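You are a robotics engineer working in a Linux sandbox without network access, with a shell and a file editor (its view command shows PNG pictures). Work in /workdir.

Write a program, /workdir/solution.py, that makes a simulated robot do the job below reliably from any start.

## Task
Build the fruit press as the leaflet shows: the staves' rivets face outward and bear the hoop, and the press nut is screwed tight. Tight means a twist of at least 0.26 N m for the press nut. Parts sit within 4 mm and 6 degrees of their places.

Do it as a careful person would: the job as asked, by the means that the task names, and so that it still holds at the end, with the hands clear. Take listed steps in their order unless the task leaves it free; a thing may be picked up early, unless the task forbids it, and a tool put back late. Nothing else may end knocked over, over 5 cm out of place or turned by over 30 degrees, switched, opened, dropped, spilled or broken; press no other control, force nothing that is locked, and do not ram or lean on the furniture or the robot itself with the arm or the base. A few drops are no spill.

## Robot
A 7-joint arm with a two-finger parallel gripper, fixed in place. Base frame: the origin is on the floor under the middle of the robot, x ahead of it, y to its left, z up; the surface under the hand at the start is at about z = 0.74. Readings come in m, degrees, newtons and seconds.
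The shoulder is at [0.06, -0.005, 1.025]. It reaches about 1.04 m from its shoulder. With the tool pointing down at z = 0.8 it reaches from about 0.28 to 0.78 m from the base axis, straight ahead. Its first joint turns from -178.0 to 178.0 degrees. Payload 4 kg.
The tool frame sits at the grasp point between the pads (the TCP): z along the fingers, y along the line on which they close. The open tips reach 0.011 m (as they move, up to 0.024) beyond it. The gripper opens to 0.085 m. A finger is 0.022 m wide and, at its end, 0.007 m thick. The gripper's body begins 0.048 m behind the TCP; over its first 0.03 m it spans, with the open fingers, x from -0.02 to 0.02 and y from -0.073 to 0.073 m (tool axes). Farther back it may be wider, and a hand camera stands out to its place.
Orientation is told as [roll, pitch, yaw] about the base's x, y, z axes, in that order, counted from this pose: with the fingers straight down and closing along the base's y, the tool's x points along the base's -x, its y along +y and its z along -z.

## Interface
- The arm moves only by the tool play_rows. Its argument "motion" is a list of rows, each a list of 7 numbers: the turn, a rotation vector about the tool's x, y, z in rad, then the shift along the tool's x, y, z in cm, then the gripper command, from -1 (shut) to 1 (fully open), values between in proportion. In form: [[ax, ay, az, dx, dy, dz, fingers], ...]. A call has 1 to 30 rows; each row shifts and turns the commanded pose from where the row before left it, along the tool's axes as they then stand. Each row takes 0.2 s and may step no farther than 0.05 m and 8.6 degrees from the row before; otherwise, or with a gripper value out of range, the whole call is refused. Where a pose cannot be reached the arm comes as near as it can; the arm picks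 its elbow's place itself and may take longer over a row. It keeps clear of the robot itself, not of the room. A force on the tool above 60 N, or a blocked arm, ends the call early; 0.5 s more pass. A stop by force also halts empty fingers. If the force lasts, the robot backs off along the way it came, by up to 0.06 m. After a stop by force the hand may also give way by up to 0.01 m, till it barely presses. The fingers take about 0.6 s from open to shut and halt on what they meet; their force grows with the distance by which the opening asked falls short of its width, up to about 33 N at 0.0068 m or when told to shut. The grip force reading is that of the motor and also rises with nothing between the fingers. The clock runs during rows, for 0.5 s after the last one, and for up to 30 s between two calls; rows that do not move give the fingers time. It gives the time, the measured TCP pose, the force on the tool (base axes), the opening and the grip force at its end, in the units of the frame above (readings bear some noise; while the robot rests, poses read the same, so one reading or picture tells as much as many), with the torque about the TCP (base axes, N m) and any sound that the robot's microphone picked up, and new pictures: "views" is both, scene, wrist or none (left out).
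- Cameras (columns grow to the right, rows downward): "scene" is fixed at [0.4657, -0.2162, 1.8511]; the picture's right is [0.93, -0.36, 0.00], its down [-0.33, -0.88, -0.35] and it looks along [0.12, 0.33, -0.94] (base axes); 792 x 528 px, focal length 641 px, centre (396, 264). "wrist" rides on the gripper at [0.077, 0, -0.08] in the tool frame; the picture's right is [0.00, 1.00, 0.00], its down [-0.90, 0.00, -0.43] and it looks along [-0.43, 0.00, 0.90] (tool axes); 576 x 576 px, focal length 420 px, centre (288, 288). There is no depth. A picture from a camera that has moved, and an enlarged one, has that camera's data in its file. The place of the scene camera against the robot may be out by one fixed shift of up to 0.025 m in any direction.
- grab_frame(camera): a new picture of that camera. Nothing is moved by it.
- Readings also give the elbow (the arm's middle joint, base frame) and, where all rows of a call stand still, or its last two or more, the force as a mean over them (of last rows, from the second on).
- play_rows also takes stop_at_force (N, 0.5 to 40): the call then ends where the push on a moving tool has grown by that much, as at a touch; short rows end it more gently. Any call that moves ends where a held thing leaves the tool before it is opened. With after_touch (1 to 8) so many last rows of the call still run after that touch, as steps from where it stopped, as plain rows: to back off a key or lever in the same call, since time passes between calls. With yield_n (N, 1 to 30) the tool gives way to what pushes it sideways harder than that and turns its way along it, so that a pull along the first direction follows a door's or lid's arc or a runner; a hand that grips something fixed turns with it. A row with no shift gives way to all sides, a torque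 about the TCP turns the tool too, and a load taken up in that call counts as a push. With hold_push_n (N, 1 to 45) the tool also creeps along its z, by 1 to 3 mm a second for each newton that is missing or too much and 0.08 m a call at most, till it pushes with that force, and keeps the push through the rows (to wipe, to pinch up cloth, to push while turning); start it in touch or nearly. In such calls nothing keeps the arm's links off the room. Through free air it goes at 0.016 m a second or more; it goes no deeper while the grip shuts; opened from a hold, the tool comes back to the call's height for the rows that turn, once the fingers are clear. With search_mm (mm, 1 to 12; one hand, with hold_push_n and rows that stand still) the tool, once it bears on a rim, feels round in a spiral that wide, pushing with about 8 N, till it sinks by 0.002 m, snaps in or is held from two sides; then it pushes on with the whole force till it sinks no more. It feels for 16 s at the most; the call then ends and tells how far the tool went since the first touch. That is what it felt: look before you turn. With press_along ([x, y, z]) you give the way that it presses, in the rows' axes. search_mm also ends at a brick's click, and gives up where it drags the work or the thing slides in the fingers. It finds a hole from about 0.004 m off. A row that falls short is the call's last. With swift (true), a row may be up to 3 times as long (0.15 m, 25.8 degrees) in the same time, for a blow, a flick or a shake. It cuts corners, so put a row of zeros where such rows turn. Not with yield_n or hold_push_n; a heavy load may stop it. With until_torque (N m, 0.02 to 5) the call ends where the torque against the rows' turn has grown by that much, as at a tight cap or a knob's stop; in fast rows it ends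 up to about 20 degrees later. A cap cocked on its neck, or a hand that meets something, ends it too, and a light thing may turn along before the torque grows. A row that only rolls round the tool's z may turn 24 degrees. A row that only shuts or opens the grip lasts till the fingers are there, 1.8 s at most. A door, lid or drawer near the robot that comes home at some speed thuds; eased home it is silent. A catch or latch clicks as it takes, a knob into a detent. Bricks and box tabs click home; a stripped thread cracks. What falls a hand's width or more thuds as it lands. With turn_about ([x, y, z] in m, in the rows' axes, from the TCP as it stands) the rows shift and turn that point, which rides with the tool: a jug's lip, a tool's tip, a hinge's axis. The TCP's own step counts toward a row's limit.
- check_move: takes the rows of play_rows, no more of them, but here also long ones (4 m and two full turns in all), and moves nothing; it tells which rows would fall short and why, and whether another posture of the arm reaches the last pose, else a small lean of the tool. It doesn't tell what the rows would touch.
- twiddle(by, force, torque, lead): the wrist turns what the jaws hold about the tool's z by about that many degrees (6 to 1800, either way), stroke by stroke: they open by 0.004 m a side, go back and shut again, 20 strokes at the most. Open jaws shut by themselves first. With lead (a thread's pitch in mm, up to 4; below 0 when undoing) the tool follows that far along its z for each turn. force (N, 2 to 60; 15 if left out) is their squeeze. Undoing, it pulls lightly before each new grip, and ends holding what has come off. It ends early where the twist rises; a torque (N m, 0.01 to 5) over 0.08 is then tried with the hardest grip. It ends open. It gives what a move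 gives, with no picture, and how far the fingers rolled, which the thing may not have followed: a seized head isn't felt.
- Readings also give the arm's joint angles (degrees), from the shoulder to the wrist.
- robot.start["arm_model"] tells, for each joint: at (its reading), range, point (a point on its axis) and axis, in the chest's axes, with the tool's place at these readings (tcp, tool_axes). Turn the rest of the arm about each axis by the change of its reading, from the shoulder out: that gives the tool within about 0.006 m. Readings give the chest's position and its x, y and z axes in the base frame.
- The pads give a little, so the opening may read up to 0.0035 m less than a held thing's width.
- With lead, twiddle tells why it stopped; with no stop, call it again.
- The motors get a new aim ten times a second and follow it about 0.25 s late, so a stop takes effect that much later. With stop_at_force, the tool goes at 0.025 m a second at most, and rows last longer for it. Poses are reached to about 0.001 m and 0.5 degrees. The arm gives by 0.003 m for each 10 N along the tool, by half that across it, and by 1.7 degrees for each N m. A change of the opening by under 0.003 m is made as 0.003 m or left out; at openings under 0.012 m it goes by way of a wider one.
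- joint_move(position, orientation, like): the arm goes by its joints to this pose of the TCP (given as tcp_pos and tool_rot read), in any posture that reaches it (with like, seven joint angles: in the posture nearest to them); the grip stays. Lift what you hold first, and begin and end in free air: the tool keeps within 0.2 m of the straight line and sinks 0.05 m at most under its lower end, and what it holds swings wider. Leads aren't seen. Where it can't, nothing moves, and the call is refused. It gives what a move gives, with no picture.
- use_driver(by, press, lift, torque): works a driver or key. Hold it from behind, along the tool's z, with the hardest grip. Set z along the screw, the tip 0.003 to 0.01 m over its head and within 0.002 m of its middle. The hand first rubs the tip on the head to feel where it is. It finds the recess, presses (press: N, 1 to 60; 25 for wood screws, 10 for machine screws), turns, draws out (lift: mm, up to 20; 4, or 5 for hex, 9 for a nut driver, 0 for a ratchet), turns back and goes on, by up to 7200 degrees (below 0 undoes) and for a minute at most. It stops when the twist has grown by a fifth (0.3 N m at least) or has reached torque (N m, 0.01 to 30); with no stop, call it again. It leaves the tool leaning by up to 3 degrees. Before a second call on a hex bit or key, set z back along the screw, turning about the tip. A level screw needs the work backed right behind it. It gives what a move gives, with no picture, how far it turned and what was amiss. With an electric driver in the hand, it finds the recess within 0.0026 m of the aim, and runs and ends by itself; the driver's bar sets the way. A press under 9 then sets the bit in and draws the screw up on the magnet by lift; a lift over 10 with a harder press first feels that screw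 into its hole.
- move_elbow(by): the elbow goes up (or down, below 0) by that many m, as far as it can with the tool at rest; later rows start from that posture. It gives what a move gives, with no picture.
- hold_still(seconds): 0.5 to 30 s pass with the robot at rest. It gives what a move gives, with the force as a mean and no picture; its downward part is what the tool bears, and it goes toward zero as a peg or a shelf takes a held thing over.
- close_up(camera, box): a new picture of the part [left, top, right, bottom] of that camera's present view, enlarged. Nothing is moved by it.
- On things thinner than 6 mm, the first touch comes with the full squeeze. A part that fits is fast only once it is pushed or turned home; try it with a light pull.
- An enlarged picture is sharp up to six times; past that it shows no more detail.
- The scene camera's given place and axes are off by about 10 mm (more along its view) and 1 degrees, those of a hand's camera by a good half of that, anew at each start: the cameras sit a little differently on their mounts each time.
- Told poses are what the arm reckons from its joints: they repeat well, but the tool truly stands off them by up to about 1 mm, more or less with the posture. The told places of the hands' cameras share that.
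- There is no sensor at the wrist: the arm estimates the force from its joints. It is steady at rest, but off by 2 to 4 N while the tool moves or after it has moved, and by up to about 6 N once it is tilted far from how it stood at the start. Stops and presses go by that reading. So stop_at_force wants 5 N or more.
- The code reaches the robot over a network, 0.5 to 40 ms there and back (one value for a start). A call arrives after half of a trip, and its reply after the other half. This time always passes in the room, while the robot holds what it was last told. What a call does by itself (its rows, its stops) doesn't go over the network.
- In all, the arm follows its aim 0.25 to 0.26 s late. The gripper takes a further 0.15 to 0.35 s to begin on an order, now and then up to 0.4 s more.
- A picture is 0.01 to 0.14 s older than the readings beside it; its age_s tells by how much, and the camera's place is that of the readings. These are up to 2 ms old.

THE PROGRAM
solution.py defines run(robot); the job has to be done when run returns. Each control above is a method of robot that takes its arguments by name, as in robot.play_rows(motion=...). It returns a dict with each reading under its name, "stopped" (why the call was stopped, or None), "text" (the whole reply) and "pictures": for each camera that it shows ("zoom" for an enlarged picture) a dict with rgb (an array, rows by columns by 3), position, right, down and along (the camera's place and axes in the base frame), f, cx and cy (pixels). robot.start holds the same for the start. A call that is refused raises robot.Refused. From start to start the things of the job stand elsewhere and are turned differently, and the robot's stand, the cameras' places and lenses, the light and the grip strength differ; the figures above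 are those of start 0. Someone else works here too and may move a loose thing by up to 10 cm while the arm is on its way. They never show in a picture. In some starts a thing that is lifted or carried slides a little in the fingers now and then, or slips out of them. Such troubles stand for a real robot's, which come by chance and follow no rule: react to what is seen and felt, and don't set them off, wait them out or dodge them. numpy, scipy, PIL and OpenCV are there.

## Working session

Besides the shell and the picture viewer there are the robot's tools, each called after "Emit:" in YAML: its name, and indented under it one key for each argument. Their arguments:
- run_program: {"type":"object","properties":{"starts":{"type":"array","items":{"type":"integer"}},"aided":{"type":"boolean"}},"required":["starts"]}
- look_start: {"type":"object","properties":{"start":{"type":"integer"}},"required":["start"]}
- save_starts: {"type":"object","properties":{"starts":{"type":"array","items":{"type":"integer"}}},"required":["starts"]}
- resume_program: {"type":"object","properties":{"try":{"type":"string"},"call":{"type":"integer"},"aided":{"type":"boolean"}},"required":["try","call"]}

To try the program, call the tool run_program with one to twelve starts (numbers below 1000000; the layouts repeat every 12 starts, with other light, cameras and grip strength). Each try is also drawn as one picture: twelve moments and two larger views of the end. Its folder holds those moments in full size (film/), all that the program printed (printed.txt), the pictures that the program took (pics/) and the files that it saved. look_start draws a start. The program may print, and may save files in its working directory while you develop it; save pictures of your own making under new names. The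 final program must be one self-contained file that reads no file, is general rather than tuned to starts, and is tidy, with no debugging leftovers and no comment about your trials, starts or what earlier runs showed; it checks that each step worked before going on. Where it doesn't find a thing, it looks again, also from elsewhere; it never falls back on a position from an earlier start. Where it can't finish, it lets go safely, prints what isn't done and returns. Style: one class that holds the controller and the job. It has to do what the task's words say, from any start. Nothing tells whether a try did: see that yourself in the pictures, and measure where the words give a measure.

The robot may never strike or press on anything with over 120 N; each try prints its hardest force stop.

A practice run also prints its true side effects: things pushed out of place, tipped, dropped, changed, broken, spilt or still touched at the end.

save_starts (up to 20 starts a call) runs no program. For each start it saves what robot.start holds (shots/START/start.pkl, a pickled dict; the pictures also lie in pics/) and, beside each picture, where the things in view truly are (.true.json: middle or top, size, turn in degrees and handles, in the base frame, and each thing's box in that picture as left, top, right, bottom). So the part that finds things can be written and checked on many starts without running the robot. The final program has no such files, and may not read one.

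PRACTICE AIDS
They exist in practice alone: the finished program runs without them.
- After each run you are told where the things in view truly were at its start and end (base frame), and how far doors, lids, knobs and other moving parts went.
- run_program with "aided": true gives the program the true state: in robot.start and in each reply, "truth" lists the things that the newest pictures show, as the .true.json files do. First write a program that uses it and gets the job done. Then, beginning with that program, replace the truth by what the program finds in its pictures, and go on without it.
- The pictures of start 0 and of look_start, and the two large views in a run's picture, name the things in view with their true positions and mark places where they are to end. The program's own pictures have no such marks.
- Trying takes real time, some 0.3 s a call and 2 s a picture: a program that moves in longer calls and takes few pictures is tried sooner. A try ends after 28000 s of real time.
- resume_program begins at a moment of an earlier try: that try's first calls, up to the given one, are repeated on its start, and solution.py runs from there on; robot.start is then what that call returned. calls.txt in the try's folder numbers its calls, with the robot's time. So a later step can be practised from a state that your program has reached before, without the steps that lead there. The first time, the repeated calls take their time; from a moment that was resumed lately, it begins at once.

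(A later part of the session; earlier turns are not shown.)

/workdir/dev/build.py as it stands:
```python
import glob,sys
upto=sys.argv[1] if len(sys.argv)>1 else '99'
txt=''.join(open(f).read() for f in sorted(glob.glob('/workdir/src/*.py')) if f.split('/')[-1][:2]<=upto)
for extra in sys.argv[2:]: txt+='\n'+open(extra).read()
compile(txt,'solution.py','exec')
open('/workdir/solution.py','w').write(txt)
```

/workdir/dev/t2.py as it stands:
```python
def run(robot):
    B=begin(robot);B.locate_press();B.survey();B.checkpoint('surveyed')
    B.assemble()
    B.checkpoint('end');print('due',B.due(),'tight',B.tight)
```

```bash
cd /workdir; cat src/30_vision.py src/32_search.py src/34_find.py
```

```text
# ---------------------------------------------------------------- pictures

def make_view(picture, eye, hand=None, grey=0.0):
    """A picture with its camera's pose; hand holds the solids that ride along in front of the camera."""
    light = np.log(picture['rgb'].astype(np.float32) + 20.0)
    return Record(rgb=picture['rgb'], light=cv2.GaussianBlur(light, (0, 0), 0.7), f=picture['f'], eye=eye,
                  centre=np.array([picture['cx'], picture['cy']]) - 0.5, size=np.array(picture['rgb'].shape[1::-1]),
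                  hand=hand or shape(), grey=grey, maps={})


def camera_pose(picture):
    return frame(picture['position'], picture['along'], picture['right'])


def project(view, points):
    local = (np.asarray(points) - view.eye[:3, 3]) @ view.eye[:3, :3]
    depth = np.maximum(local[..., 2], 1e-3)
    return local[..., :2] / depth[..., None] * view.f + view.centre, depth


def rays(view, pixels):
    flat = (np.asarray(pixels, float) - view.centre) / view.f
    return unit(np.concatenate([flat, np.ones(flat.shape[:-1] + (1,))], -1)) @ view.eye[:3, :3].T


def on_level(view, pixels, z):
    d = rays(view, pixels)
    return view.eye[:3, 3] + d * ((z - view.eye[2, 3]) / np.minimum(d[..., 2], -1e-3))[..., None]


def within(view, pixels, margin=2):
    return ((pixels >= margin) & (pixels <= view.size - 1 - margin)).all(-1)


def zoom_box(view, point, radius):
    """The square of a picture that holds a ball of this radius round the point."""
    pixel, depth = project(view, point)
    half = int(np.clip(radius * view.f / depth, 50, view.size.min() // 2))
    u, v = np.clip(np.round(pixel), half, view.size - half)
    return [int(u - half), int(v - half), int(u + half), int(v + half)]


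def sample(image, pixels):
    flat = np.asarray(pixels, np.float32).reshape(-1, 2)
    grid = np.pad(flat, ((0, -len(flat) % 256 or 256), (0, 0))).reshape(-1, 256, 2)
    values = cv2.remap(image, grid, None, cv2.INTER_LINEAR, borderMode=cv2.BORDER_REPLICATE)
    return values.reshape((-1,) + image.shape[2:])[:len(flat)].reshape(np.shape(pixels)[:-1] + image.shape[2:])


def hidden(points, eye, solids, skin=0.5 * MM):
    """Which points have one of the solids, less its outer skin, between them and the eye."""
    out = np.zeros(len(points), bool)
    if not len(points):
        return out
    d = points - eye
    axis = unit(d.mean(0))
    cone, depth = np.arccos(np.clip(unit(d) @ axis, -1, 1)).max(), np.linalg.norm(d, axis=1).max()

    def in_line(centres, radii):
        far = np.linalg.norm(centres - eye, axis=1)
        off = np.arccos(np.clip((centres - eye) @ axis / far, -1, 1))
        return (far - radii < depth) & ((far < radii) | (off < cone + np.arcsin(np.minimum(radii / far, 1))))

    boxes = solids.boxes[in_line(solids.boxes[:, :3], np.linalg.norm(solids.boxes[:, 12:], axis=1))]
    if len(boxes):
        axes, half = boxes[:, 3:12].reshape(-1, 3, 3), boxes[:, 12:, None] - skin
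        start = axes @ (eye - boxes[:, :3])[:, :, None]
        along = axes @ d.T + 1e-12
        a, b = (-half - start) / along, (half - start) / along
        out |= (np.maximum(np.minimum(a, b).max(1), 0) < np.minimum(np.maximum(a, b).min(1), 1)).any(0)
    for drum in solids.drums[in_line(solids.drums[:, :3], np.linalg.norm(solids.drums[:, 6:], axis=1))]:
        start, z, half, radius = eye - drum[:3], drum[3:6], drum[6] - skin, drum[7] - skin
        sz, dz = start @ z, d @ z + 1e-12
        a, b, c = dot(d, d) - dz * dz + 1e-12, d @ start - sz * dz, start @ start - sz * sz - radius * radius
        root = np.sqrt(np.maximum(b * b - a * c, 0))
        t0, t1 = (-half - sz) / dz, (half - sz) / dz
        out |= np.maximum(np.maximum((-b - root) / a, np.minimum(t0, t1)), 0) < np.minimum(np.minimum((-b + root) / a, np.maximum(t0, t1)), 1)
    return out


def outline(s, eye):
    """The edge points of a shape that face the eye, their tangents, and the way to an edge's brighter side if known."""
    p, t, n1, n2, rounding = s.wire[:, :3], s.wire[:, 3:6], s.wire[:, 6:9], s.wire[:, 9:12], s.wire[:, 12:]
    look = unit(eye - p)
    f1, f2 = dot(look, n1), dot(look, n2)
    crease = np.minimum(f1, f2) > 0.08
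    side = unit(np.cross(t, look))
    side *= np.sign(dot(side, n1 + n2))[:, None]
    bulge = np.where(crease[:, None], unit(n1 + n2), side)
    higher = (n1[:, 2] - n2[:, 2]) * crease
    brighter = (n1 - n2) * (np.sign(higher) * (np.abs(higher) > 0.5))[:, None]
    keep = np.maximum(f1, f2) > 0.12
    points, tangents = [(p + rounding * bulge)[keep]], [t[keep]]
    for rod in s.rods:
        length = np.linalg.norm(rod[3:6] - rod[:3])
        axis, count = (rod[3:6] - rod[:3]) / length, max(2, int(length / (5 * MM)))
        off = eye - rod[:3] - axis * ((eye - rod[:3]) @ axis)
        if np.linalg.norm(off) > max(1.2 * rod[6], 0.2 * np.linalg.norm(eye - rod[:3])):
            near = rod[6] / np.linalg.norm(off)
            for sign in (-1, 1):
                out = unit(off) * near + sign * np.cross(axis, unit(off)) * np.sqrt(1 - near * near)
                points.append(rod[:3] + rod[6] * out + np.outer((np.arange(count) + 0.5) / count * length, axis))
                tangents.append(np.tile(axis, (count, 1)))
    for ball in s.balls:
        axes = frame(ball[:3], eye - ball[:3], (0.3, 0.5, 0.01))[:3, :3]
        radial = np.array([axes @ bearing(a) for a in np.arange(12) * np.pi / 6])
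        points.append(ball[:3] + ball[3] * radial)
        tangents.append(np.cross(axes[:, 2], radial))
    points, tangents = np.concatenate(points), np.concatenate(tangents)
    return points, tangents, np.pad(brighter[keep], ((0, len(points) - keep.sum()), (0, 0)))


def trace(s, view, blockers=None):
    """Where the visible edges of a placed shape lie in a view."""
    eye = view.eye[:3, 3]
    points, tangents, brighter = outline(s, eye)
    pixels, depth = project(view, points)
    keep = within(view, pixels, 4) & (depth > 0.03)
    keep[keep] = ~hidden(points[keep], eye, s)
    keep[keep] = ~hidden(points[keep], eye, view.hand, -2 * MM)
    if blockers is not None:
        keep[keep] = ~hidden(points[keep], eye, blockers)
    points, pixels, depth = points[keep], pixels[keep], depth[keep]
    along = unit(project(view, points + tangents[keep] * 1e-4)[0] - pixels)
    across = np.c_[-along[:, 1], along[:, 0]]
    sign = np.sign(np.round(dot(project(view, points + brighter[keep] * 1e-3)[0] - pixels, across), 6))
    return Record(points=points, pixels=pixels, along=along, across=across, sign=sign, scale=view.f / depth)


def edge_profiles(view, t, offsets):
    """Edge strength (0 to 1) across each traced point, at offsets given in pixels."""
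    span = np.clip(0.8 * MM * t.scale, 1.0, 3.0)[:, None]
    steps = np.r_[offsets[0] - 1, offsets, offsets[-1] + 1]
    centre = t.pixels[:, None] + t.across[:, None] * steps[None, :, None]
    strips = sample(view.light, np.stack([centre + (t.along * span * k)[:, None] for k in (-2, -1, 0, 1, 2)]))
    slopes = strips[:, :, 2:] - strips[:, :, :-2]
    slope = slopes.mean(0)
    grey = slope.mean(-1)
    size = np.sqrt(grey ** 2 + 4 * slope.var(-1)) - 0.5 * slopes.mean(-1).std(0)
    size = np.maximum(size, 0) * np.where(grey * t.sign[:, None] < 0, 0.4, 1.0)
    return size / (size + 0.06)


def nearest_edges(view, t, reach):
    """For each traced point: how far across it (m) the likeliest edge lies, and how clear that edge is."""
    width = max(2.5, reach * np.median(t.scale))
    offsets = np.arange(-int(width) - 2, int(width) + 3, dtype=float)
    strength = edge_profiles(view, t, offsets)
    middle = strength[:, 1:-1]
    peaks = middle * (middle >= strength[:, :-2]) * (middle > strength[:, 2:])
    best = np.argmax(peaks * np.exp(-0.5 * (offsets[1:-1] / width) ** 2), 1)
    rows = np.arange(len(best))
    left, top, right = (strength[rows, best + k] / (1 - strength[rows, best + k]) for k in range(3))
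    fine = np.clip(0.5 * (right - left) / np.maximum(2 * top - left - right, 1e-6), -0.5, 0.5)
    return (offsets[best + 1] + fine) / t.scale, peaks[rows, best]


def ways_across(view, t):
    """The directions in space in which a shift moves each traced point across its edge."""
    return np.c_[t.across, -dot(t.across, (t.pixels - view.centre) / view.f)] @ view.eye[:3, :3].T


def edge_pulls(s, view, reach, blockers=None):
    """Traced points, the world directions in which their edges were found, the distances and the edges' clearness."""
    t = trace(s, view, blockers)
    if len(t.points) < 3:
        return np.zeros((0, 3)), np.zeros((0, 3)), np.zeros(0), np.zeros(0)
    return t.points, ways_across(view, t), *nearest_edges(view, t, reach)


def robust_solve(J, misses, weights, stiffness, target, scale):
    """Least squares with a pull of each unknown toward its target; misses beyond the scale count less and less."""
    x = np.zeros(J.shape[1])
    for width in (2 * scale, scale, scale, scale):
        w = weights / (1 + ((misses - J @ x) / width) ** 2) ** 2 / scale ** 2
        x = np.linalg.solve((J.T * w) @ J + np.diag(stiffness), J.T @ (w * misses) + stiffness * target)
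    return x


def fit(s, T, views, reaches=(3, 2, 1.2, 0.8), blockers=None, give=(0.3, 0.3, 0.3, 0.02, 0.02, 0.02), slack=0.3 * MM):
    """Moves a shape from the pose T till its edges lie on those of the views.

    reaches: how far (mm) each round looks for edges; give: how freely it turns about and shifts along x, y, z;
    slack: how far each camera's place may be out. Returns the pose and the share of the edges that were found."""
    start, found = T, 0.0
    s = only(s, 'wire', 'rods', 'balls', 'boxes', 'drums')
    for reach in reaches:
        here = placed(s, T)
        pulls = [p for p in (edge_pulls(here, view, reach * MM, blockers) for view in views) if len(p[0])]
        if not pulls:
            return T, 0.0
        points, ways, misses, clear = (np.concatenate(column) for column in zip(*pulls))
        owner = np.repeat(np.arange(len(pulls)), [len(p[0]) for p in pulls])
        shifts = np.zeros((len(points), len(pulls), 3))
        shifts[np.arange(len(points)), owner] = ways
        J = np.c_[np.cross(points - T[:3, 3], ways), ways, shifts.reshape(len(points), -1)]
        back = np.r_[rotvec(start[:3, :3] @ T[:3, :3].T), start[:3, 3] - T[:3, 3], np.zeros(3 * len(pulls))]
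        stiffness = np.r_[give, [slack] * 3 * len(pulls)] ** -2.0
        x = robust_solve(J, misses, clear ** 2, stiffness, back, 0.5 * reach * MM)
        T = nudged(T, x[:6])
        found = np.mean(np.minimum(clear / 0.5, 1) * np.exp(-0.5 * ((misses - J @ x) / (0.6 * MM)) ** 2))
    return T, found


def hand_mask(view):
    """True where the hand does not cover the picture."""
    if 'free' not in view.maps:
        grid = np.stack(np.meshgrid(np.arange(3, view.size[0], 6), np.arange(3, view.size[1], 6)), -1)
        covered = hidden(view.eye[:3, 3] + 3.0 * rays(view, grid).reshape(-1, 3), view.eye[:3, 3], view.hand, -2 * MM)
        covered = cv2.dilate(covered.reshape(grid.shape[:2]).astype(np.uint8), np.ones((3, 3), np.uint8))
        view.maps['free'] = cv2.resize(1 - covered, tuple(view.size), interpolation=cv2.INTER_NEAREST)
    return view.maps['free']


def edge_field(view, blur):
    """Thinned edges as (cos, sin) of twice their normal's angle, weighted by clearness and spread by blur pixels."""
    if 'edges' not in view.maps:
        smooth = cv2.GaussianBlur(view.light, (0, 0), 0.6)
        grey = smooth.mean(2, keepdims=True)
        channels = np.concatenate([grey, 1.15 * (smooth - grey)], 2)
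        gx, gy = (cv2.Sobel(channels, cv2.CV_32F, *order, scale=0.25) for order in ((1, 0), (0, 1)))
        field = cv2.GaussianBlur(np.stack([dot(gx, gx) - dot(gy, gy), 2 * dot(gx, gy)], -1), (0, 0), 0.7)
        size = np.sqrt(np.hypot(field[..., 0], field[..., 1]))
        angle = np.arctan2(field[..., 1], field[..., 0]) / 2
        grid = np.stack(np.meshgrid(*[np.arange(n, dtype=np.float32) for n in view.size]), -1)
        step = np.stack([np.cos(angle), np.sin(angle)], -1)
        ridge = (size >= sample(size, grid + step)) & (size > sample(size, grid - step))
        clear = np.maximum(size - 1.5 * np.median(size), 0)
        weight = ridge * hand_mask(view) * clear / (clear + 0.03) / np.abs(step).max(-1) / (size ** 2 + 1e-9)
        view.maps['edges'] = (field * weight[..., None]).astype(np.float16)
    blur = max(1, round(blur))
    if blur not in view.maps:
        field = cv2.GaussianBlur(view.maps['edges'].astype(np.float32), (0, 0), blur) * np.float32(2.5 * blur)
        view.maps[blur] = field / np.maximum(np.hypot(field[..., :1], field[..., 1:]), 1)
    return view.maps[blur]


def support(view, points, tangents, tolerance):
    """How well an edge of the picture runs through each point along its tangent (0 to 1), and whether it is in view."""
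    pixels, depth = project(view, points)
    along = project(view, points + tangents * 1e-3)[0] - pixels
    seen = within(view, pixels) & (sample(hand_mask(view), pixels) > 0)
    if not seen.any():
        return np.zeros(seen.shape), seen
    field = sample(edge_field(view, tolerance * view.f / np.median(depth[seen][::7])), pixels)
    x, y = along[..., 0], along[..., 1]
    agree = np.maximum(field[..., 0] * (y * y - x * x) - field[..., 1] * 2 * x * y, 0) / (x * x + y * y + 1e-12)
    return seen * agree ** 3 / (dot(field, field) + 1e-6), seen


def rate(s, T, views, twists, tolerance, blockers=None, samples=70):
    """Edge support of a shape at T nudged by each of the twists."""
    here = placed(only(s, 'wire', 'rods', 'balls', 'boxes', 'drums'), T)
    turns = Rotation.from_rotvec(twists[:, :3]).as_matrix().transpose(0, 2, 1)
    total, count = np.zeros(len(twists)), np.full(len(twists), 10.0)
    for view in views:
        eye = view.eye[:3, 3]
        points, tangents, _ = outline(here, eye)
        keep = ~hidden(points, eye, here)
        if blockers is not None:
            keep[keep] = ~hidden(points[keep], eye, blockers)
        keep = np.flatnonzero(keep)[::max(1, keep.sum() // samples)]
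        if len(keep):
            value, seen = support(view, (points[keep] - T[:3, 3]) @ turns + T[:3, 3] + twists[:, None, 3:], tangents[keep] @ turns, tolerance)
            total, count = total + value.sum(1), count + seen.sum(1)
    return total / count


def twist_grid(rx=(0,), ry=(0,), rz=(0,), x=(0,), y=(0,), z=(0,)):
    return np.stack(np.meshgrid(rx, ry, rz, x, y, z), -1).reshape(-1, 6).astype(float)


def best_of(s, T, views, twists, tolerance, blockers=None):
    scores = np.concatenate([rate(s, T, views, twists[i:i + 4000], tolerance, blockers) for i in range(0, len(twists), 4000)])
    return nudged(T, twists[np.argmax(scores)]), scores.max()


def steps(limit, step):
    return np.arange(-round(limit / step), round(limit / step) + 1) * step


LEVEL = (1e-5, 1e-5, 0.3, 0.02, 0.02, 0.02)


def find_ring(view, T, radius):
    """The socket ring's pose in one view, up to a tenth of a turn, searched for within a radius of T."""
    coarse = join(rim(98.5, -6, step=14), rim(72, 0, step=14), rim(53.5, 0, step=14))
    T, _ = best_of(coarse, T, [view], twist_grid(x=steps(radius, 0.004), y=steps(radius, 0.004), z=steps(0.015, 0.015)), 0.003)
    toward = unit(view.eye[:3, 3] - T[:3, 3])
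    twists = twist_grid(rz=rad(steps(18, 3)), x=steps(0.006, 0.002), y=steps(0.006, 0.002), z=steps(0.024, 0.006))
    twists[:, 3:] += np.outer(twists[:, 5], toward - Z)
    T, _ = best_of(RING, T, [view], twists, 0.0012)
    return fit(RING, T, [view], (2, 1.5, 1.2, 1.0, 0.8, 0.8), give=(0.02, 0.02) + LEVEL[2:], slack=1e-6)


def calibrate(s, T, views, mount, reaches):
    """Finds the camera's true mount on the hand and the level pose T of a shape that all the views show."""
    for reach in reaches:
        here, rows, misses, weights = placed(s, T), [], [], []
        for i, view in enumerate(views):
            view.eye = view.tool @ mount
            points, ways, miss, clear = edge_pulls(here, view, reach * MM)
            shifts = np.zeros((len(points), len(views), 3))
            shifts[:, i] = ways
            axes = view.eye[:3, :3]
            rows.append(np.c_[np.cross(points - T[:3, 3], ways), ways, -np.cross(points - view.eye[:3, 3], ways) @ axes,
                              -ways @ axes, shifts.reshape(len(points), 3 * len(views))])
            misses.append(miss)
            weights.append(clear ** 2)
        stiffness = np.r_[LEVEL, [0.02] * 3, [0.01] * 3, [0.25 * MM] * 3 * len(views)] ** -2.0
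        x = robust_solve(np.concatenate(rows), np.concatenate(misses), np.concatenate(weights), stiffness, 0, 0.5 * reach * MM)
        T, mount = nudged(T, x[:6]), mount @ nudged(np.eye(4), x[6:12])
    for view in views:
        view.eye = view.tool @ mount
        view.maps.clear()
    return T, mount


def rough_mount(views, rings, mount):
    """The mount under which the ring, found in each view alone, comes to lie in one place; and that place."""
    rows = [np.c_[np.eye(3), -view.eye[:3, :3]] for view in views]
    prior = np.c_[np.zeros((3, 3)), 0.05 * np.eye(3)]
    x = np.linalg.lstsq(np.concatenate(rows + [prior]), np.concatenate([ring[:3, 3] for ring in rings] + [np.zeros(3)]), rcond=None)[0]
    yaw = np.angle(sum(np.exp(10j * heading(ring[:3, 0])) for ring in rings)) / 10
    return pose(x[:3]) @ turn(Z, yaw), mount @ shift(*x[3:])


# ---------------------------------------------------------------- finding things

TABLE_GUESS = 0.74


def red_places(view, z):
    """Middles of the red patches in a view, taken to be at the height z, the largest first."""
    red, green, blue = np.moveaxis(view.light, 2, 0)
    mask = cv2.morphologyEx((red - green > 0.62).astype(np.uint8), cv2.MORPH_CLOSE, np.ones((9, 9), np.uint8))
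    _, _, stats, middles = cv2.connectedComponentsWithStats(mask)
    places = [on_level(view, middles[i], z) for i in np.argsort(-stats[:, 4]) if i and stats[i, 4] > 100]
    return [p for p in places if 0.35 < np.hypot(p[0], p[1]) < 0.85][:3]


def unexplored(press):
    """A lid over all that may stand about before it has been looked at: high beyond the board, low over it."""
    away = heading(press[:3, 3])
    spots = np.array([(x, y) for x in steps(0.45, 0.015) for y in steps(0.7, 0.015)])
    height = np.where(spots[:, 0] > 0.2, 0.3, 0.13) + TABLE
    return shape(cloud=apply(pose(press[:3, 3]) @ turn(Z, away), np.c_[spots, height]))
```

```bash
cd /workdir; cat src/36_parts.py; cat dev/d5.py dev/lib.py
```

```text
def board_tint(views, press):
    """The log colour of the bare grey board."""
    spots = apply(press, [(x, y, BOARD) for x in steps(0.42, 0.02) for y in steps(0.14, 0.02) if np.hypot(x, y) > 0.13])
    seen = [(view, project(view, spots)[0]) for view in views]
    return np.median(np.concatenate([sample(view.light, pixels[in_sight(view, pixels)]) for view, pixels in seen]), 0)


def in_sight(view, pixels, margin=2):
    return within(view, pixels, margin) & (sample(hand_mask(view), pixels) > 0)


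def showing(views, point, most=12):
    """The views that have the point in sight, the sharpest first."""
    scales = []
    for view in views:
        pixel, depth = project(view, point[None])
        scales.append((view.f / depth * in_sight(view, pixel, 10))[0])
    return [views[k] for k in np.argsort(scales)[::-1][:most] if scales[k] > 0]


def finish_mask(view, finish):
    """Where a view shows this finish."""
    if finish not in view.maps:
        red, green, blue = np.moveaxis(cv2.GaussianBlur(view.light, (0, 0), 0.8) - view.grey, 2, 0)
        warm, yellow = red - green, green - blue
        if finish == 'dotted':
            grey = view.light.mean(2)
            size = int(view.f * 0.017) // 2 * 2 + 1
            strokes = [np.ones((1, size)), np.ones((size, 1)), np.eye(size - 2), np.eye(size - 2)[::-1]]
            pit = np.min([cv2.morphologyEx(grey, cv2.MORPH_BLACKHAT, k.astype(np.uint8)) for k in strokes], 0)
            dots = (pit > 0.1) & (pit >= cv2.dilate(pit, np.ones((3, 3), np.uint8))) & (warm < 0.36)
            mask = cv2.boxFilter(dots.astype(np.float32), -1, (3 * size, 3 * size), normalize=False) > 2.5
        else:
            mask = {'pale wood': (warm > 0.12) & (warm < 0.45) & (yellow > 0.17) & (green > -1.15),
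                    'brown wood': (warm > 0.24) & (warm < 0.56) & (yellow > 0.14) & (green < -0.1),
                    'red': warm > 0.44, 'iron': (np.abs(warm) < 0.17) & (np.abs(yellow) < 0.17) & (green < -0.3),
                    'brass': (warm > 0.06) & (warm < 0.36) & (yellow > 0.22)}[finish]
        view.maps[finish] = mask.astype(np.uint8)
    return view.maps[finish]


def likeness(kind, views, points, blockers=None):
    """For each row of points, the share of their sightings that show the finish of this kind of part."""
    total, count = np.zeros(len(points)), np.full(len(points), 1e-3)
    for view in views:
        rows = np.flatnonzero(within(view, project(view, points.mean(1))[0], -60))
        pixels = project(view, points[rows])[0]
        seen = in_sight(view, pixels)
        if blockers is not None:
            seen[seen] = ~hidden(points[rows][seen], view.eye[:3, 3], blockers)
        total[rows] += (sample(finish_mask(view, FINISHES[kind]), pixels) * seen).sum(1)
        count[rows] += seen.sum(1)
    return total / count


def segments(view, press):
    """The straight edges of a view that lie over the table: the rays to their ends and the normals of their planes."""
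    if 'segments' not in view.maps:
        found = cv2.createLineSegmentDetector(cv2.LSD_REFINE_STD, 0.8, 0.6, 1.0).detect(np.ascontiguousarray(view.rgb[..., 0]))[0]
        ends = np.zeros((0, 2, 2)) if found is None else found.reshape(-1, 2, 2).astype(float)
        middles, along = ends.mean(1), ends[:, 1] - ends[:, 0]
        spots = on_level(view, middles, press[2, 3] + BOARD)
        length = np.linalg.norm(along, axis=1) * project(view, spots)[1] / view.f
        local = apply(inv(press), spots)
        keep = (length > 0.013) & (sample(hand_mask(view), middles) > 0) & (np.abs(local[:, :2] - (0, 0.07)) < (0.75, 0.36)).all(1)
        across = unit(along[:, ::-1] * (1, -1)) * 2.5
        sides = sample(view.light, np.stack([middles + across, middles - across]))
        keep &= (sides[..., 0] - sides[..., 2]).max(0) > 0.35
        ends = rays(view, ends[keep])
        view.maps['segments'] = ends, unit(np.cross(ends[:, 0], ends[:, 1]))
    return view.maps['segments']


def crossings(a, b, press):
    """The lines in space, as pairs of ends, that an edge of the view a and one of the view b may both show."""
    (ends_a, planes_a), (ends_b, planes_b) = segments(a, press), segments(b, press)
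    from_a, from_b = a.eye[:3, 3], b.eye[:3, 3]
    depths = (planes_b @ (from_b - from_a)) / (ends_a @ planes_b.T + 1e-12)
    heights = from_a[2] + depths * ends_a[..., 2:] - press[2, 3]
    fine = ((heights > TABLE - 12 * MM) & (heights < 0.1)).all(1) & (np.abs(planes_a @ planes_b.T) < 0.96)
    i, j = np.nonzero(fine)
    line = from_a + depths[i, :, j][..., None] * ends_a[i]
    other = from_b + ends_b[j] * ((planes_a[i] @ (from_a - from_b))[:, None] / (dot(ends_b[j], planes_a[i, None]) + 1e-12))[..., None]
    length, way = np.linalg.norm(line[:, 1] - line[:, 0], axis=1), unit(line[:, 1] - line[:, 0])
    low, high = np.sort(dot(other - line[:, :1], way[:, None]), 1).T
    shared, whole = np.minimum(high, length) - np.maximum(low, 0), np.maximum(high, length) - np.minimum(low, 0)
    keep = (shared > 0.014) & (shared > 0.55 * whole) & (whole < 0.12)
    span = np.c_[np.minimum(low, 0), np.maximum(high, length)]
    return (line[:, :1] + span[..., None] * way[:, None])[keep]


def mean_support(views, points, tangents, tolerance, facing=None):
    """Edge support over all views for each row of points; facing(eye) tells which of them can be seen from there."""
    total, count = np.zeros(len(points)), np.full(len(points), 0.8 * points.shape[1])
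    for view in views:
        rows = np.flatnonzero(within(view, project(view, points.mean(1))[0], -30))
        if len(rows):
            value, seen = support(view, points[rows], tangents[rows], tolerance)
            weight = seen if facing is None else seen * facing(view.eye[:3, 3], rows)
            total[rows] += (value * weight).sum(1)
            count[rows] += weight.sum(1)
    return total / count


def lines_in_space(views, press, known, most):
    """The best supported straight edges that are not those of the known shapes."""
    lines = np.concatenate([np.zeros((0, 2, 3))] + [crossings(a, b, press) for a, b in itertools.combinations(views, 2)])
    if not len(lines):
        return []
    way, length = unit(lines[:, 1] - lines[:, 0]), np.linalg.norm(lines[:, 1] - lines[:, 0], axis=1)
    points = lines[:, :1] + (lines[:, 1:] - lines[:, :1]) * np.linspace(0.08, 0.92, 5)[:, None]
    apart_from_known = cKDTree(known.cloud).query(points, distance_upper_bound=4.5 * MM)[0]
    keep = np.isinf(apart_from_known).mean(1) > 0.3
    lines, way, length, points = lines[keep], way[keep], length[keep], points[keep]
    worth = mean_support(views, points, np.broadcast_to(way[:, None], points.shape), 0.8 * MM)
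    worth = worth * (worth > 0.17) * np.sqrt(length)
    chosen = []
    while len(chosen) < most and len(worth) and worth.max() > 0:
        k = np.argmax(worth)
        chosen.append(lines[k])
        offset = lines - lines[k].mean(0)
        along = offset @ way[k]
        beside = np.linalg.norm(offset - along[..., None] * way[k], axis=2).max(1)
        worth[(beside < 4 * MM) & (np.abs(along.mean(1)) < 0.5 * length[k] + 0.25 * length)] = 0
    return chosen


def box_support(views, centres, axes, half, tolerance):
    """Edge support of many boxes of one size; the rows of axes are each box's own axes."""
    spots, ways, faces = [], [], []
    for k, i, j in itertools.product(range(3), (-1, 1), (-1, 1)):
        n1, n2 = i * np.eye(3)[(k + 1) % 3], j * np.eye(3)[(k + 2) % 3]
        count = int(np.clip(round(half[k] / 0.011), 1, 4))
        for along in (np.arange(count) + 0.5) / count * 2 - 1:
            spots.append((n1 + n2) * (half - 0.4 * MM) + np.eye(3)[k] * half * along)
            ways.append(np.eye(3)[k])
            faces.append((n1, n2))
    spots, faces = np.array(spots), np.array(faces)

    def facing(eye, rows):
        look = unit((axes[rows] @ (eye - centres[rows])[..., None])[..., 0])
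        return np.maximum(look @ faces[:, 0].T, look @ faces[:, 1].T) > 0.15

    return mean_support(views, centres[:, None] + spots @ axes, np.array(ways) @ axes, tolerance, facing)


def boxes_on(line, half, edges, press):
    """Centres and axes of the boxes above the ground that have the line as part of an edge along one of the given axes."""
    way, length = unit(line[1] - line[0]), np.linalg.norm(line[1] - line[0])
    level = unit(np.cross(way, Z if abs(way[2]) < 0.9 else X))
    centres, axes = [np.zeros((0, 3))], [np.zeros((0, 3, 3))]
    for k in edges:
        spare = 2 * half[k] - length
        if -8 * MM < spare < 1.45 * half[k]:
            slides = np.linspace(-spare / 2, spare / 2, 1 if spare < 5 * MM else 2 if spare < 12 * MM else 4)
            roll, hand, slide = (g.reshape(-1, 1) for g in np.meshgrid(np.arange(24) * np.pi / 12, (-1, 1), slides))
            first = level * np.cos(roll) + np.cross(way, level) * np.sin(roll)
            second = np.cross(way, first)
            centres.append(line.mean(0) + way * slide + first * half[(k + 1) % 3] + hand * second * half[(k + 2) % 3])
            axes.append(np.roll(np.stack([np.broadcast_to(way, first.shape), first, second], 1), k, 1))
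    centres, axes = np.concatenate(centres), np.concatenate(axes)
    tips = centres[:, None] + (np.array(list(itertools.product((-1, 1), repeat=3))) * half) @ axes
    lowest = np.where(apply(inv(press), tips)[..., 1] > TABLE_FRONT, tips[..., 2] - press[2, 3] - TABLE, 0).min(1)
    keep = (lowest > -5 * MM) & (lowest < 0.085) & (centres[:, 2] > ground(press, centres))
    return centres[keep], axes[keep]


def peaks(places, scores, radius, most):
    """Indices of the best scores, no two of them from places nearer than the radius, and not too many from one spot."""
    scores, chosen = scores.copy(), []
    while len(chosen) < most and len(scores) and scores.max() > 0:
        chosen.append(np.argmax(scores))
        away = np.linalg.norm(places - places[chosen[-1]], axis=1)
        scores *= (away >= radius) * np.where(away < 0.035, 0.88, 1.0)
    return chosen


def box_guesses(kind, lines, views, press, most):
    """Likely poses of staves or blocks along the lines."""
    half = SHAPES[kind].boxes[0, 12:] + 0.7 * MM
    options = [boxes_on(line, half, (2,) if kind == 'stave' else (0, 1, 2), press) for line in lines]
    centres, axes = (np.concatenate(column) for column in zip((np.zeros((0, 3)), np.zeros((0, 3, 3))), *options))
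    alike = likeness(kind, views, centres[:, None] + CORES[kind] @ axes)
    centres, axes, alike = centres[alike > 0.4], axes[alike > 0.4], alike[alike > 0.4]
    scores = box_support(views, centres, axes, half, 1.0 * MM) * alike
    return [pose(centres[k], axes[k].T) for k in peaks(centres, scores * (scores > 0.1), 5 * MM, most)]


def climb(s, T, views, blockers, tilt, reach):
    """Improves the pose of a shape by trying many small changes, ever finer."""
    chance = np.random.default_rng(0)
    for share in (1.0, 0.7, 0.45, 0.3, 0.2):
        twists = chance.uniform(-1, 1, (300, 6)) * share * np.array([tilt, tilt, tilt, reach, reach, 1.5 * reach])
        twists[0], twists[1:60, :3] = 0, 0
        T, _ = best_of(s, T, views, twists, max(1.0 * MM, 0.45 * share * reach), blockers)
    return T


def round_guesses(kind, cells, views, press, blockers, most):
    """Likely poses of a round part that stands or lies on one of the cells."""
    s = SHAPES[kind]
    body = shape(wire=s.wire[:len(s.wire) - len(MARKS.get(kind, shape()).wire)], rods=s.rods[:1], drums=s.drums[:2])
    cells = np.c_[cells[:, :2], ground(press, cells)]
    cells = cells[likeness(kind, views, cells[:, None] + CORES[kind][:4] * (1, 1, 0) + 0.012 * Z) > 0.28]
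    lying = np.arange(12) * np.pi / 12 if kind == 'drain tube' else []
    options = []
    for R, extra in itertools.product([np.eye(4)] + [turn(Z, a) @ turn(Y, np.pi / 2) for a in lying], (0, 0.008, 0.017)):
        here = placed(body, R)
        points, tangents, _ = outline(here, 9.0 * Z)
        keep = np.flatnonzero(~hidden(points, 9.0 * Z, here))
        keep = keep[np.linspace(0, len(keep) - 1, 20).astype(int)]
        centres = cells + (extra - apply(R, s.cloud)[:, 2].min()) * Z
        scores = mean_support(views, centres[:, None] + points[keep], np.broadcast_to(tangents[keep], (len(cells), 20, 3)), 2 * MM)
        best = np.argsort(-scores)[:300]
        scores = scores[best] * likeness(kind, views, centres[best, None] + apply(R, CORES[kind]))
        options += [(scores[k], shift(*centres[best[k]]) @ R) for k in peaks(centres[best], scores, 0.02, most)]
    guesses = []
    for k in peaks(np.array([T[:3, 3] for _, T in options]), np.array([score for score, _ in options]), 0.012, most):
        T = options[k][1]
        near = showing(views, T[:3, 3], 9)
        if kind != 'press nut':
            T = climb(body, T, near, blockers, min(0.45, 0.013 / np.linalg.norm(body.wire[:, :3], axis=1).max()), 0.006)
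        if kind in MARKS:
            spins = np.c_[np.outer(rad(np.arange(0, 180, 2.5)), T[:3, 2]), np.zeros((72, 3))]
            T, _ = best_of(MARKS[kind], T, near, spins, (2.5 if kind == 'press nut' else 1.2) * MM)
        if kind == 'press nut':
            T = climb(MARKS[kind], T, near, blockers, 0.2, 0.008) @ shift(z=NUT_BAR)
            rolls = [T @ turn(X, a) @ shift(z=-NUT_BAR) for a in np.arange(24) * np.pi / 12]
            guesses += sorted(rolls, key=lambda T: -rate(body, T, near, twist_grid(), 1.5 * MM)[0])[:3]
        else:
            guesses.append(T)
    return guesses


def body_of(kind):
    """A part as far as it can be fitted without knowing which end of it is which."""
    return SLAT if kind == 'stave' else SHAPES[kind]


def edge_credit(kind, T, views, blockers):
    """How well the edges in the views bear out a part at this pose, from 0 to 1. Either end of a stave counts for much."""
    here = placed(only(body_of(kind), 'wire', 'rods', 'balls', 'boxes', 'drums'), T)
    pulls = [edge_pulls(here, view, 0.8 * MM, blockers) for view in views]
    points, _, misses, clear = (np.concatenate(column) for column in zip(*pulls))
    values = np.minimum(clear / 0.45, 1) * np.exp(-0.5 * (misses / (0.7 * MM)) ** 2)
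    total = values.sum() / (len(values) + 12)
    if kind == 'stave':
        along = (points - T[:3, 3]) @ T[:3, 2]
        ends = [(values[end].sum() + 5 * total) / (end.sum() + 6) for end in (along > 0.0535, along < -0.0535)]
        total = 0.5 * total + 0.3 * min(ends) + 0.2 * max(ends)
    return total


def credit(kind, T, views, blockers):
    """The same, if the colour is right too."""
    return edge_credit(kind, T, views, blockers) * min(1.0, likeness(kind, views, apply(T, CORES[kind])[None], blockers)[0] / 0.8)


def neighbours_of(T, views, blockers):
    """Other poses of a stave that share edges with this one: slid along its length, or across by one side."""
    ends = shape(wire=SLAT.wire[np.abs(SLAT.wire[:, 5]) < 0.5], boxes=SLAT.boxes)
    slid, _ = best_of(ends, T, views, np.c_[np.zeros((61, 3)), np.outer(steps(0.045, 0.0015), T[:3, 2])], 0.8 * MM, blockers)
    rolls = [slid @ shift(x) @ turn(Z, a) @ shift(-x) for x in (-0.015, 0.015) for a in rad([-14, 14])]
    return [slid, slid @ shift(y=0.007), slid @ shift(y=-0.007)] + rolls


def gap_between(kind, T, solids):
    """From a part to the nearest of the solids; below zero where they overlap."""
    points = apply(T, body_of(kind).cloud)
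    far = np.linalg.norm(solids.boxes[:, :3] - T[:3, 3], axis=1) - np.linalg.norm(solids.boxes[:, 12:], axis=1)
    near = shape(boxes=solids.boxes[far < 0.11], drums=solids.drums)
    return distances(points, near).min()


# The ways round that a stave may be, for all that its outline tells.
FLIPS = [np.eye(4), turn(Z, np.pi), turn(X, np.pi), turn(Y, np.pi)]


def rivet_places(T, beyond=MM):
    return np.array([apply(T @ flip, RIVET + beyond * Y) for flip in FLIPS])


def read_rivet(stave, views, known):
    """Adds up what speaks for each way round of a stave, and turns its pose the likeliest way."""
    heads, solids = rivet_places(stave.T), join(only(known, 'boxes', 'drums'), placed(only(SLAT, 'boxes'), stave.T))
    gaps = distances(rivet_places(stave.T, 3 * MM), known)
    signs = stave.signs + 0.4 * (np.abs(gaps) < 1.5 * MM) * (not stave.signs.any()) - np.clip(-gaps / MM - 1.5, 0, 3)
    for view in views:
        pixels, depth = project(view, heads)
        red, green, _ = (sample(view.light, pixels) - view.grey).T
        seen = in_sight(view, pixels) & ~hidden(heads, view.eye[:3, 3], solids, -1.5 * MM)
        signs += seen * np.clip(0.3 / depth, 1, 1.5) * np.clip(np.minimum((-0.5 - green) / 0.25, (0.2 - red + green) / 0.1), -1.5, 1)
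    best = np.argmax(signs)
    stave.T, stave.signs = stave.T @ FLIPS[best], signs[np.arange(4) ^ best]
    stave.sure = signs[best] > max(1.2 + stave.signs[1:].max(), -0.5)


def candidate(kind, T, views, known, reaches=(2.5, 1.5, 1.0, 0.8)):
    """A part fitted to the views from the pose T."""
    near = showing(views, T[:3, 3]) or views
    T, _ = fit(body_of(kind), T, near, reaches, known)
    return Record(kind=kind, T=T, views=near, credit=credit(kind, T, near, known), signs=np.zeros(4), sure=kind != 'stave',
                  fitted=False, setbacks=0, searches=0)


def guided(kind, T):
    """Whether a part at this pose in the press's frame is in a rack's slot or on the spindle or pegs."""
    guides = np.array({'stave': RACK_SLOTS, 'block': [(0, 32), (0, -32)], 'hoop': np.zeros((0, 2))}.get(kind, [(0, 0)])) * MM
    return abs(T[2, 2]) > 0.98 and np.linalg.norm(guides - T[:2, 3], axis=1).min(initial=1) < 6 * MM


def detect(views, press, known, wanted, centre, reach, hints=()):
    """The parts that the views show within reach (along, across the board) of the centre, at most so many of each kind.

    known: the shapes that are not looked for; hints: parts as they were last known, which may have moved only a little."""
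    middle = apply(inv(press), centre)
    cells = apply(press, [(middle[0] + x, middle[1] + y, 0) for x in steps(reach[0], 0.004) for y in steps(reach[1], 0.004)])
    lines = lines_in_space(views, press, known, 260) if wanted.get('stave') or wanted.get('block') else []
    options, found = [], []
    for hint in hints:
        near = showing(views, hint.T[:3, 3], 8)
        starts = [hint.T] + [climb(body_of(hint.kind), shift(z=z) @ hint.T, near, known, 0.2, 0.008) for z in (-0.012, 0, 0.012)]
        options += [candidate(hint.kind, T, views, known) for T in starts]
    for kind, count in wanted.items():
        if count and kind in ('stave', 'block'):
            guesses = box_guesses(kind, lines, views, press, 24 + 10 * count)
        else:
            guesses = round_guesses(kind, cells, views, press, known, 5) if count else []
        options += [candidate(kind, T, views, known) for T in guesses]

    def worth(o):
        place, gap = apply(inv(press), o.T[:3, 3]), gap_between(o.kind, o.T, known)
        if (np.abs(place - middle)[:2] > reach).any() or place[1] < TABLE_FRONT or len(o.views) < 2:
            return 0
        if gap < -2.8 * MM and not guided(o.kind, inv(press) @ o.T):
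            return 0
        return o.credit * (wanted[o.kind] > sum(p.kind == o.kind for p in found)) * np.interp(gap, (3 * MM, 12 * MM), (1, 0.65))

    while options:
        values = [worth(o) for o in options]
        best = options[int(np.argmax(values))]
        options = [o for o, value in zip(options, values) if value and o is not best]
        for _ in range(2 if best.kind == 'stave' else 0):
            best = max([best] + [candidate('stave', T, views, known) for T in neighbours_of(best.T, best.views, known)], key=worth)
        if worth(best) < 0.38:
            break
        found.append(best)
        known = join(known, placed(body_of(best.kind), best.T))
        for o in options:
            if apart(o.T, best.T)[0] < 0.13 and worth(o):
                o.credit = credit(o.kind, o.T, o.views, known)
    for part in found:
        if part.kind == 'stave':
            read_rivet(part, part.views, known)
    return found


def backdrop(views, press):
    """Walls round whatever large thing stands on the table behind the board, such as the leaflet."""
    spots = apply(press, np.stack(np.meshgrid(steps(0.8, 0.01), 0.33 + steps(0.15, 0.01), [TABLE], indexing='ij'), -1)[:, :, 0])
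    bare = likeness('stave', views, spots.reshape(-1, 1, 3)).reshape(spots.shape[:2]) > 0.4
    taken = cv2.morphologyEx((~bare).astype(np.uint8), cv2.MORPH_CLOSE, np.ones((3, 3), np.uint8))
    taken = cv2.morphologyEx(taken, cv2.MORPH_OPEN, np.ones((11, 9), np.uint8), borderType=cv2.BORDER_CONSTANT, borderValue=0)
    taken = cv2.dilate(taken, np.ones((3, 3), np.uint8))
    walls = spots[taken > cv2.erode(taken, np.ones((3, 3), np.uint8), borderType=cv2.BORDER_CONSTANT, borderValue=0)]
    return shape(cloud=np.concatenate([walls + z * Z for z in np.arange(0.005, 0.31, 0.015)] + [spots[::2, ::2][taken[::2, ::2] > 0] + 0.3 * Z]))
from lib import *
load('50')
for s in map(int,sys.argv[1:]):
    d=dataset(s);W=placed(PRESS,d.press);grey=board_tint(d.views,d.press)
    for v in d.views:v.grey=grey
    t=time.time();F=detect(d.views,d.press,W,COUNTS,apply(d.press,(0,.06,0)),(.62,.28));out=[]
    sc=make_view(d.scene,camera_pose(d.scene));sc.grey=board_tint([sc],d.press);back=backdrop(d.views+[sc],d.press)
    pickle.dump([{k:v for k,v in vars(p).items() if k!='views'} for p in F],open(f'/workdir/data/f{s}.pkl','wb'));pickle.dump(back.cloud,open(f'/workdir/data/b{s}.pkl','wb'))
    tr=truths(d)
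    for p in F:
        c=apply(p.T,(0,.003,0)) if p.kind=='stave' else p.T[:3,3]
        e,th=min([(np.linalg.norm(c-c_),th) for k,c_,th in tr if k==p.kind]+[(1,None)],key=lambda x:x[0])
        if p.kind=='stave':
            dt=np.degrees(lean(p.T[:3,2]))-th['tilt']
            out.append(f'{p.credit:.2f}'+('' if p.sure else '?')+('' if e<.0022 and abs(dt)<2.5 else f'!!{e*1000:.0f}/{dt:.0f}'))
        elif e>.0025 and e!=1: out.append(f'{p.kind[:2]}!!{e*1000:.0f}')
    print(s,f'{time.time()-t:.0f}s',len(F),' '.join(out),flush=True)
import glob,pickle,sys,time
def load(upto='99'):
    g=sys._getframe(1).f_globals
    import os
    txt=''.join(open(f).read() for f in sorted(glob.glob('/workdir/src/*.py')) if f.split('/')[-1][:2]<=upto)
    f=f'/workdir/tmp/all{upto}.py';open(f+str(os.getpid()),'w').write(txt);os.replace(f+str(os.getpid()),f)
    exec(compile(txt,f,'exec'),g)
def mont(ims,out,cols=3,scale=1.):
    sys.path.insert(0,'/workdir'); import mont as m; m.mont(ims,out,cols,scale)
def dataset(path):
    g=sys._getframe(1).f_globals
    import numpy as np
    d=pickle.load(open(path if isinstance(path,str) else f'/workdir/data/s{path}.pkl','rb'))
    d['views']=[undump(v,g) for v in d['views']]
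    return g['Record'](**d)
def undump(v,g):
    view=g['make_view'](dict(rgb=v['rgb'],f=v['f'],cx=v['centre'][0]+.5,cy=v['centre'][1]+.5),v['eye'],g['Record'](**v['hand']))
    view.tool=v['tool'];return view
NAMES={'press stave':'stave','pressing block':'block','press hoop':'hoop','pressing plate':'plate','brass washer':'washer'}
def truths(d):
    import numpy as np
    return [(NAMES.get(t['name'],t['name']),np.array(t['centre']),t) for t in d.truth]
def crops(views,point,radius,shapes=(),n=6,size=280,blockers=None):
    g=sys._getframe(1).f_globals;import numpy as np,cv2
    out=[]
    for v in g['showing'](views,point,n):
        px,dep=g['project'](v,point);k=size/(2*radius*v.f/dep)
        M=np.array([[k,0,size/2-k*px[0]],[0,k,size/2-k*px[1]]])
        im=cv2.warpAffine(v.rgb,M,(size,size),flags=cv2.INTER_CUBIC)
        for j,s in enumerate(shapes):
            t=g['trace'](s,v,blockers)
            for p in t.pixels: cv2.circle(im,tuple(int(x*16) for x in M@np.r_[p,1]),14,[(0,255,0),(0,128,255),(255,0,255),(255,255,0)][j%4],-1,cv2.LINE_AA,4)
        out.append(im)
    return out+[np.zeros((size,size,3),np.uint8)]*(n-len(out))
```

```bash
cd /workdir; python3 dev/build.py 99 dev/harness.py dev/t2.py
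```

```text
(no output)
```

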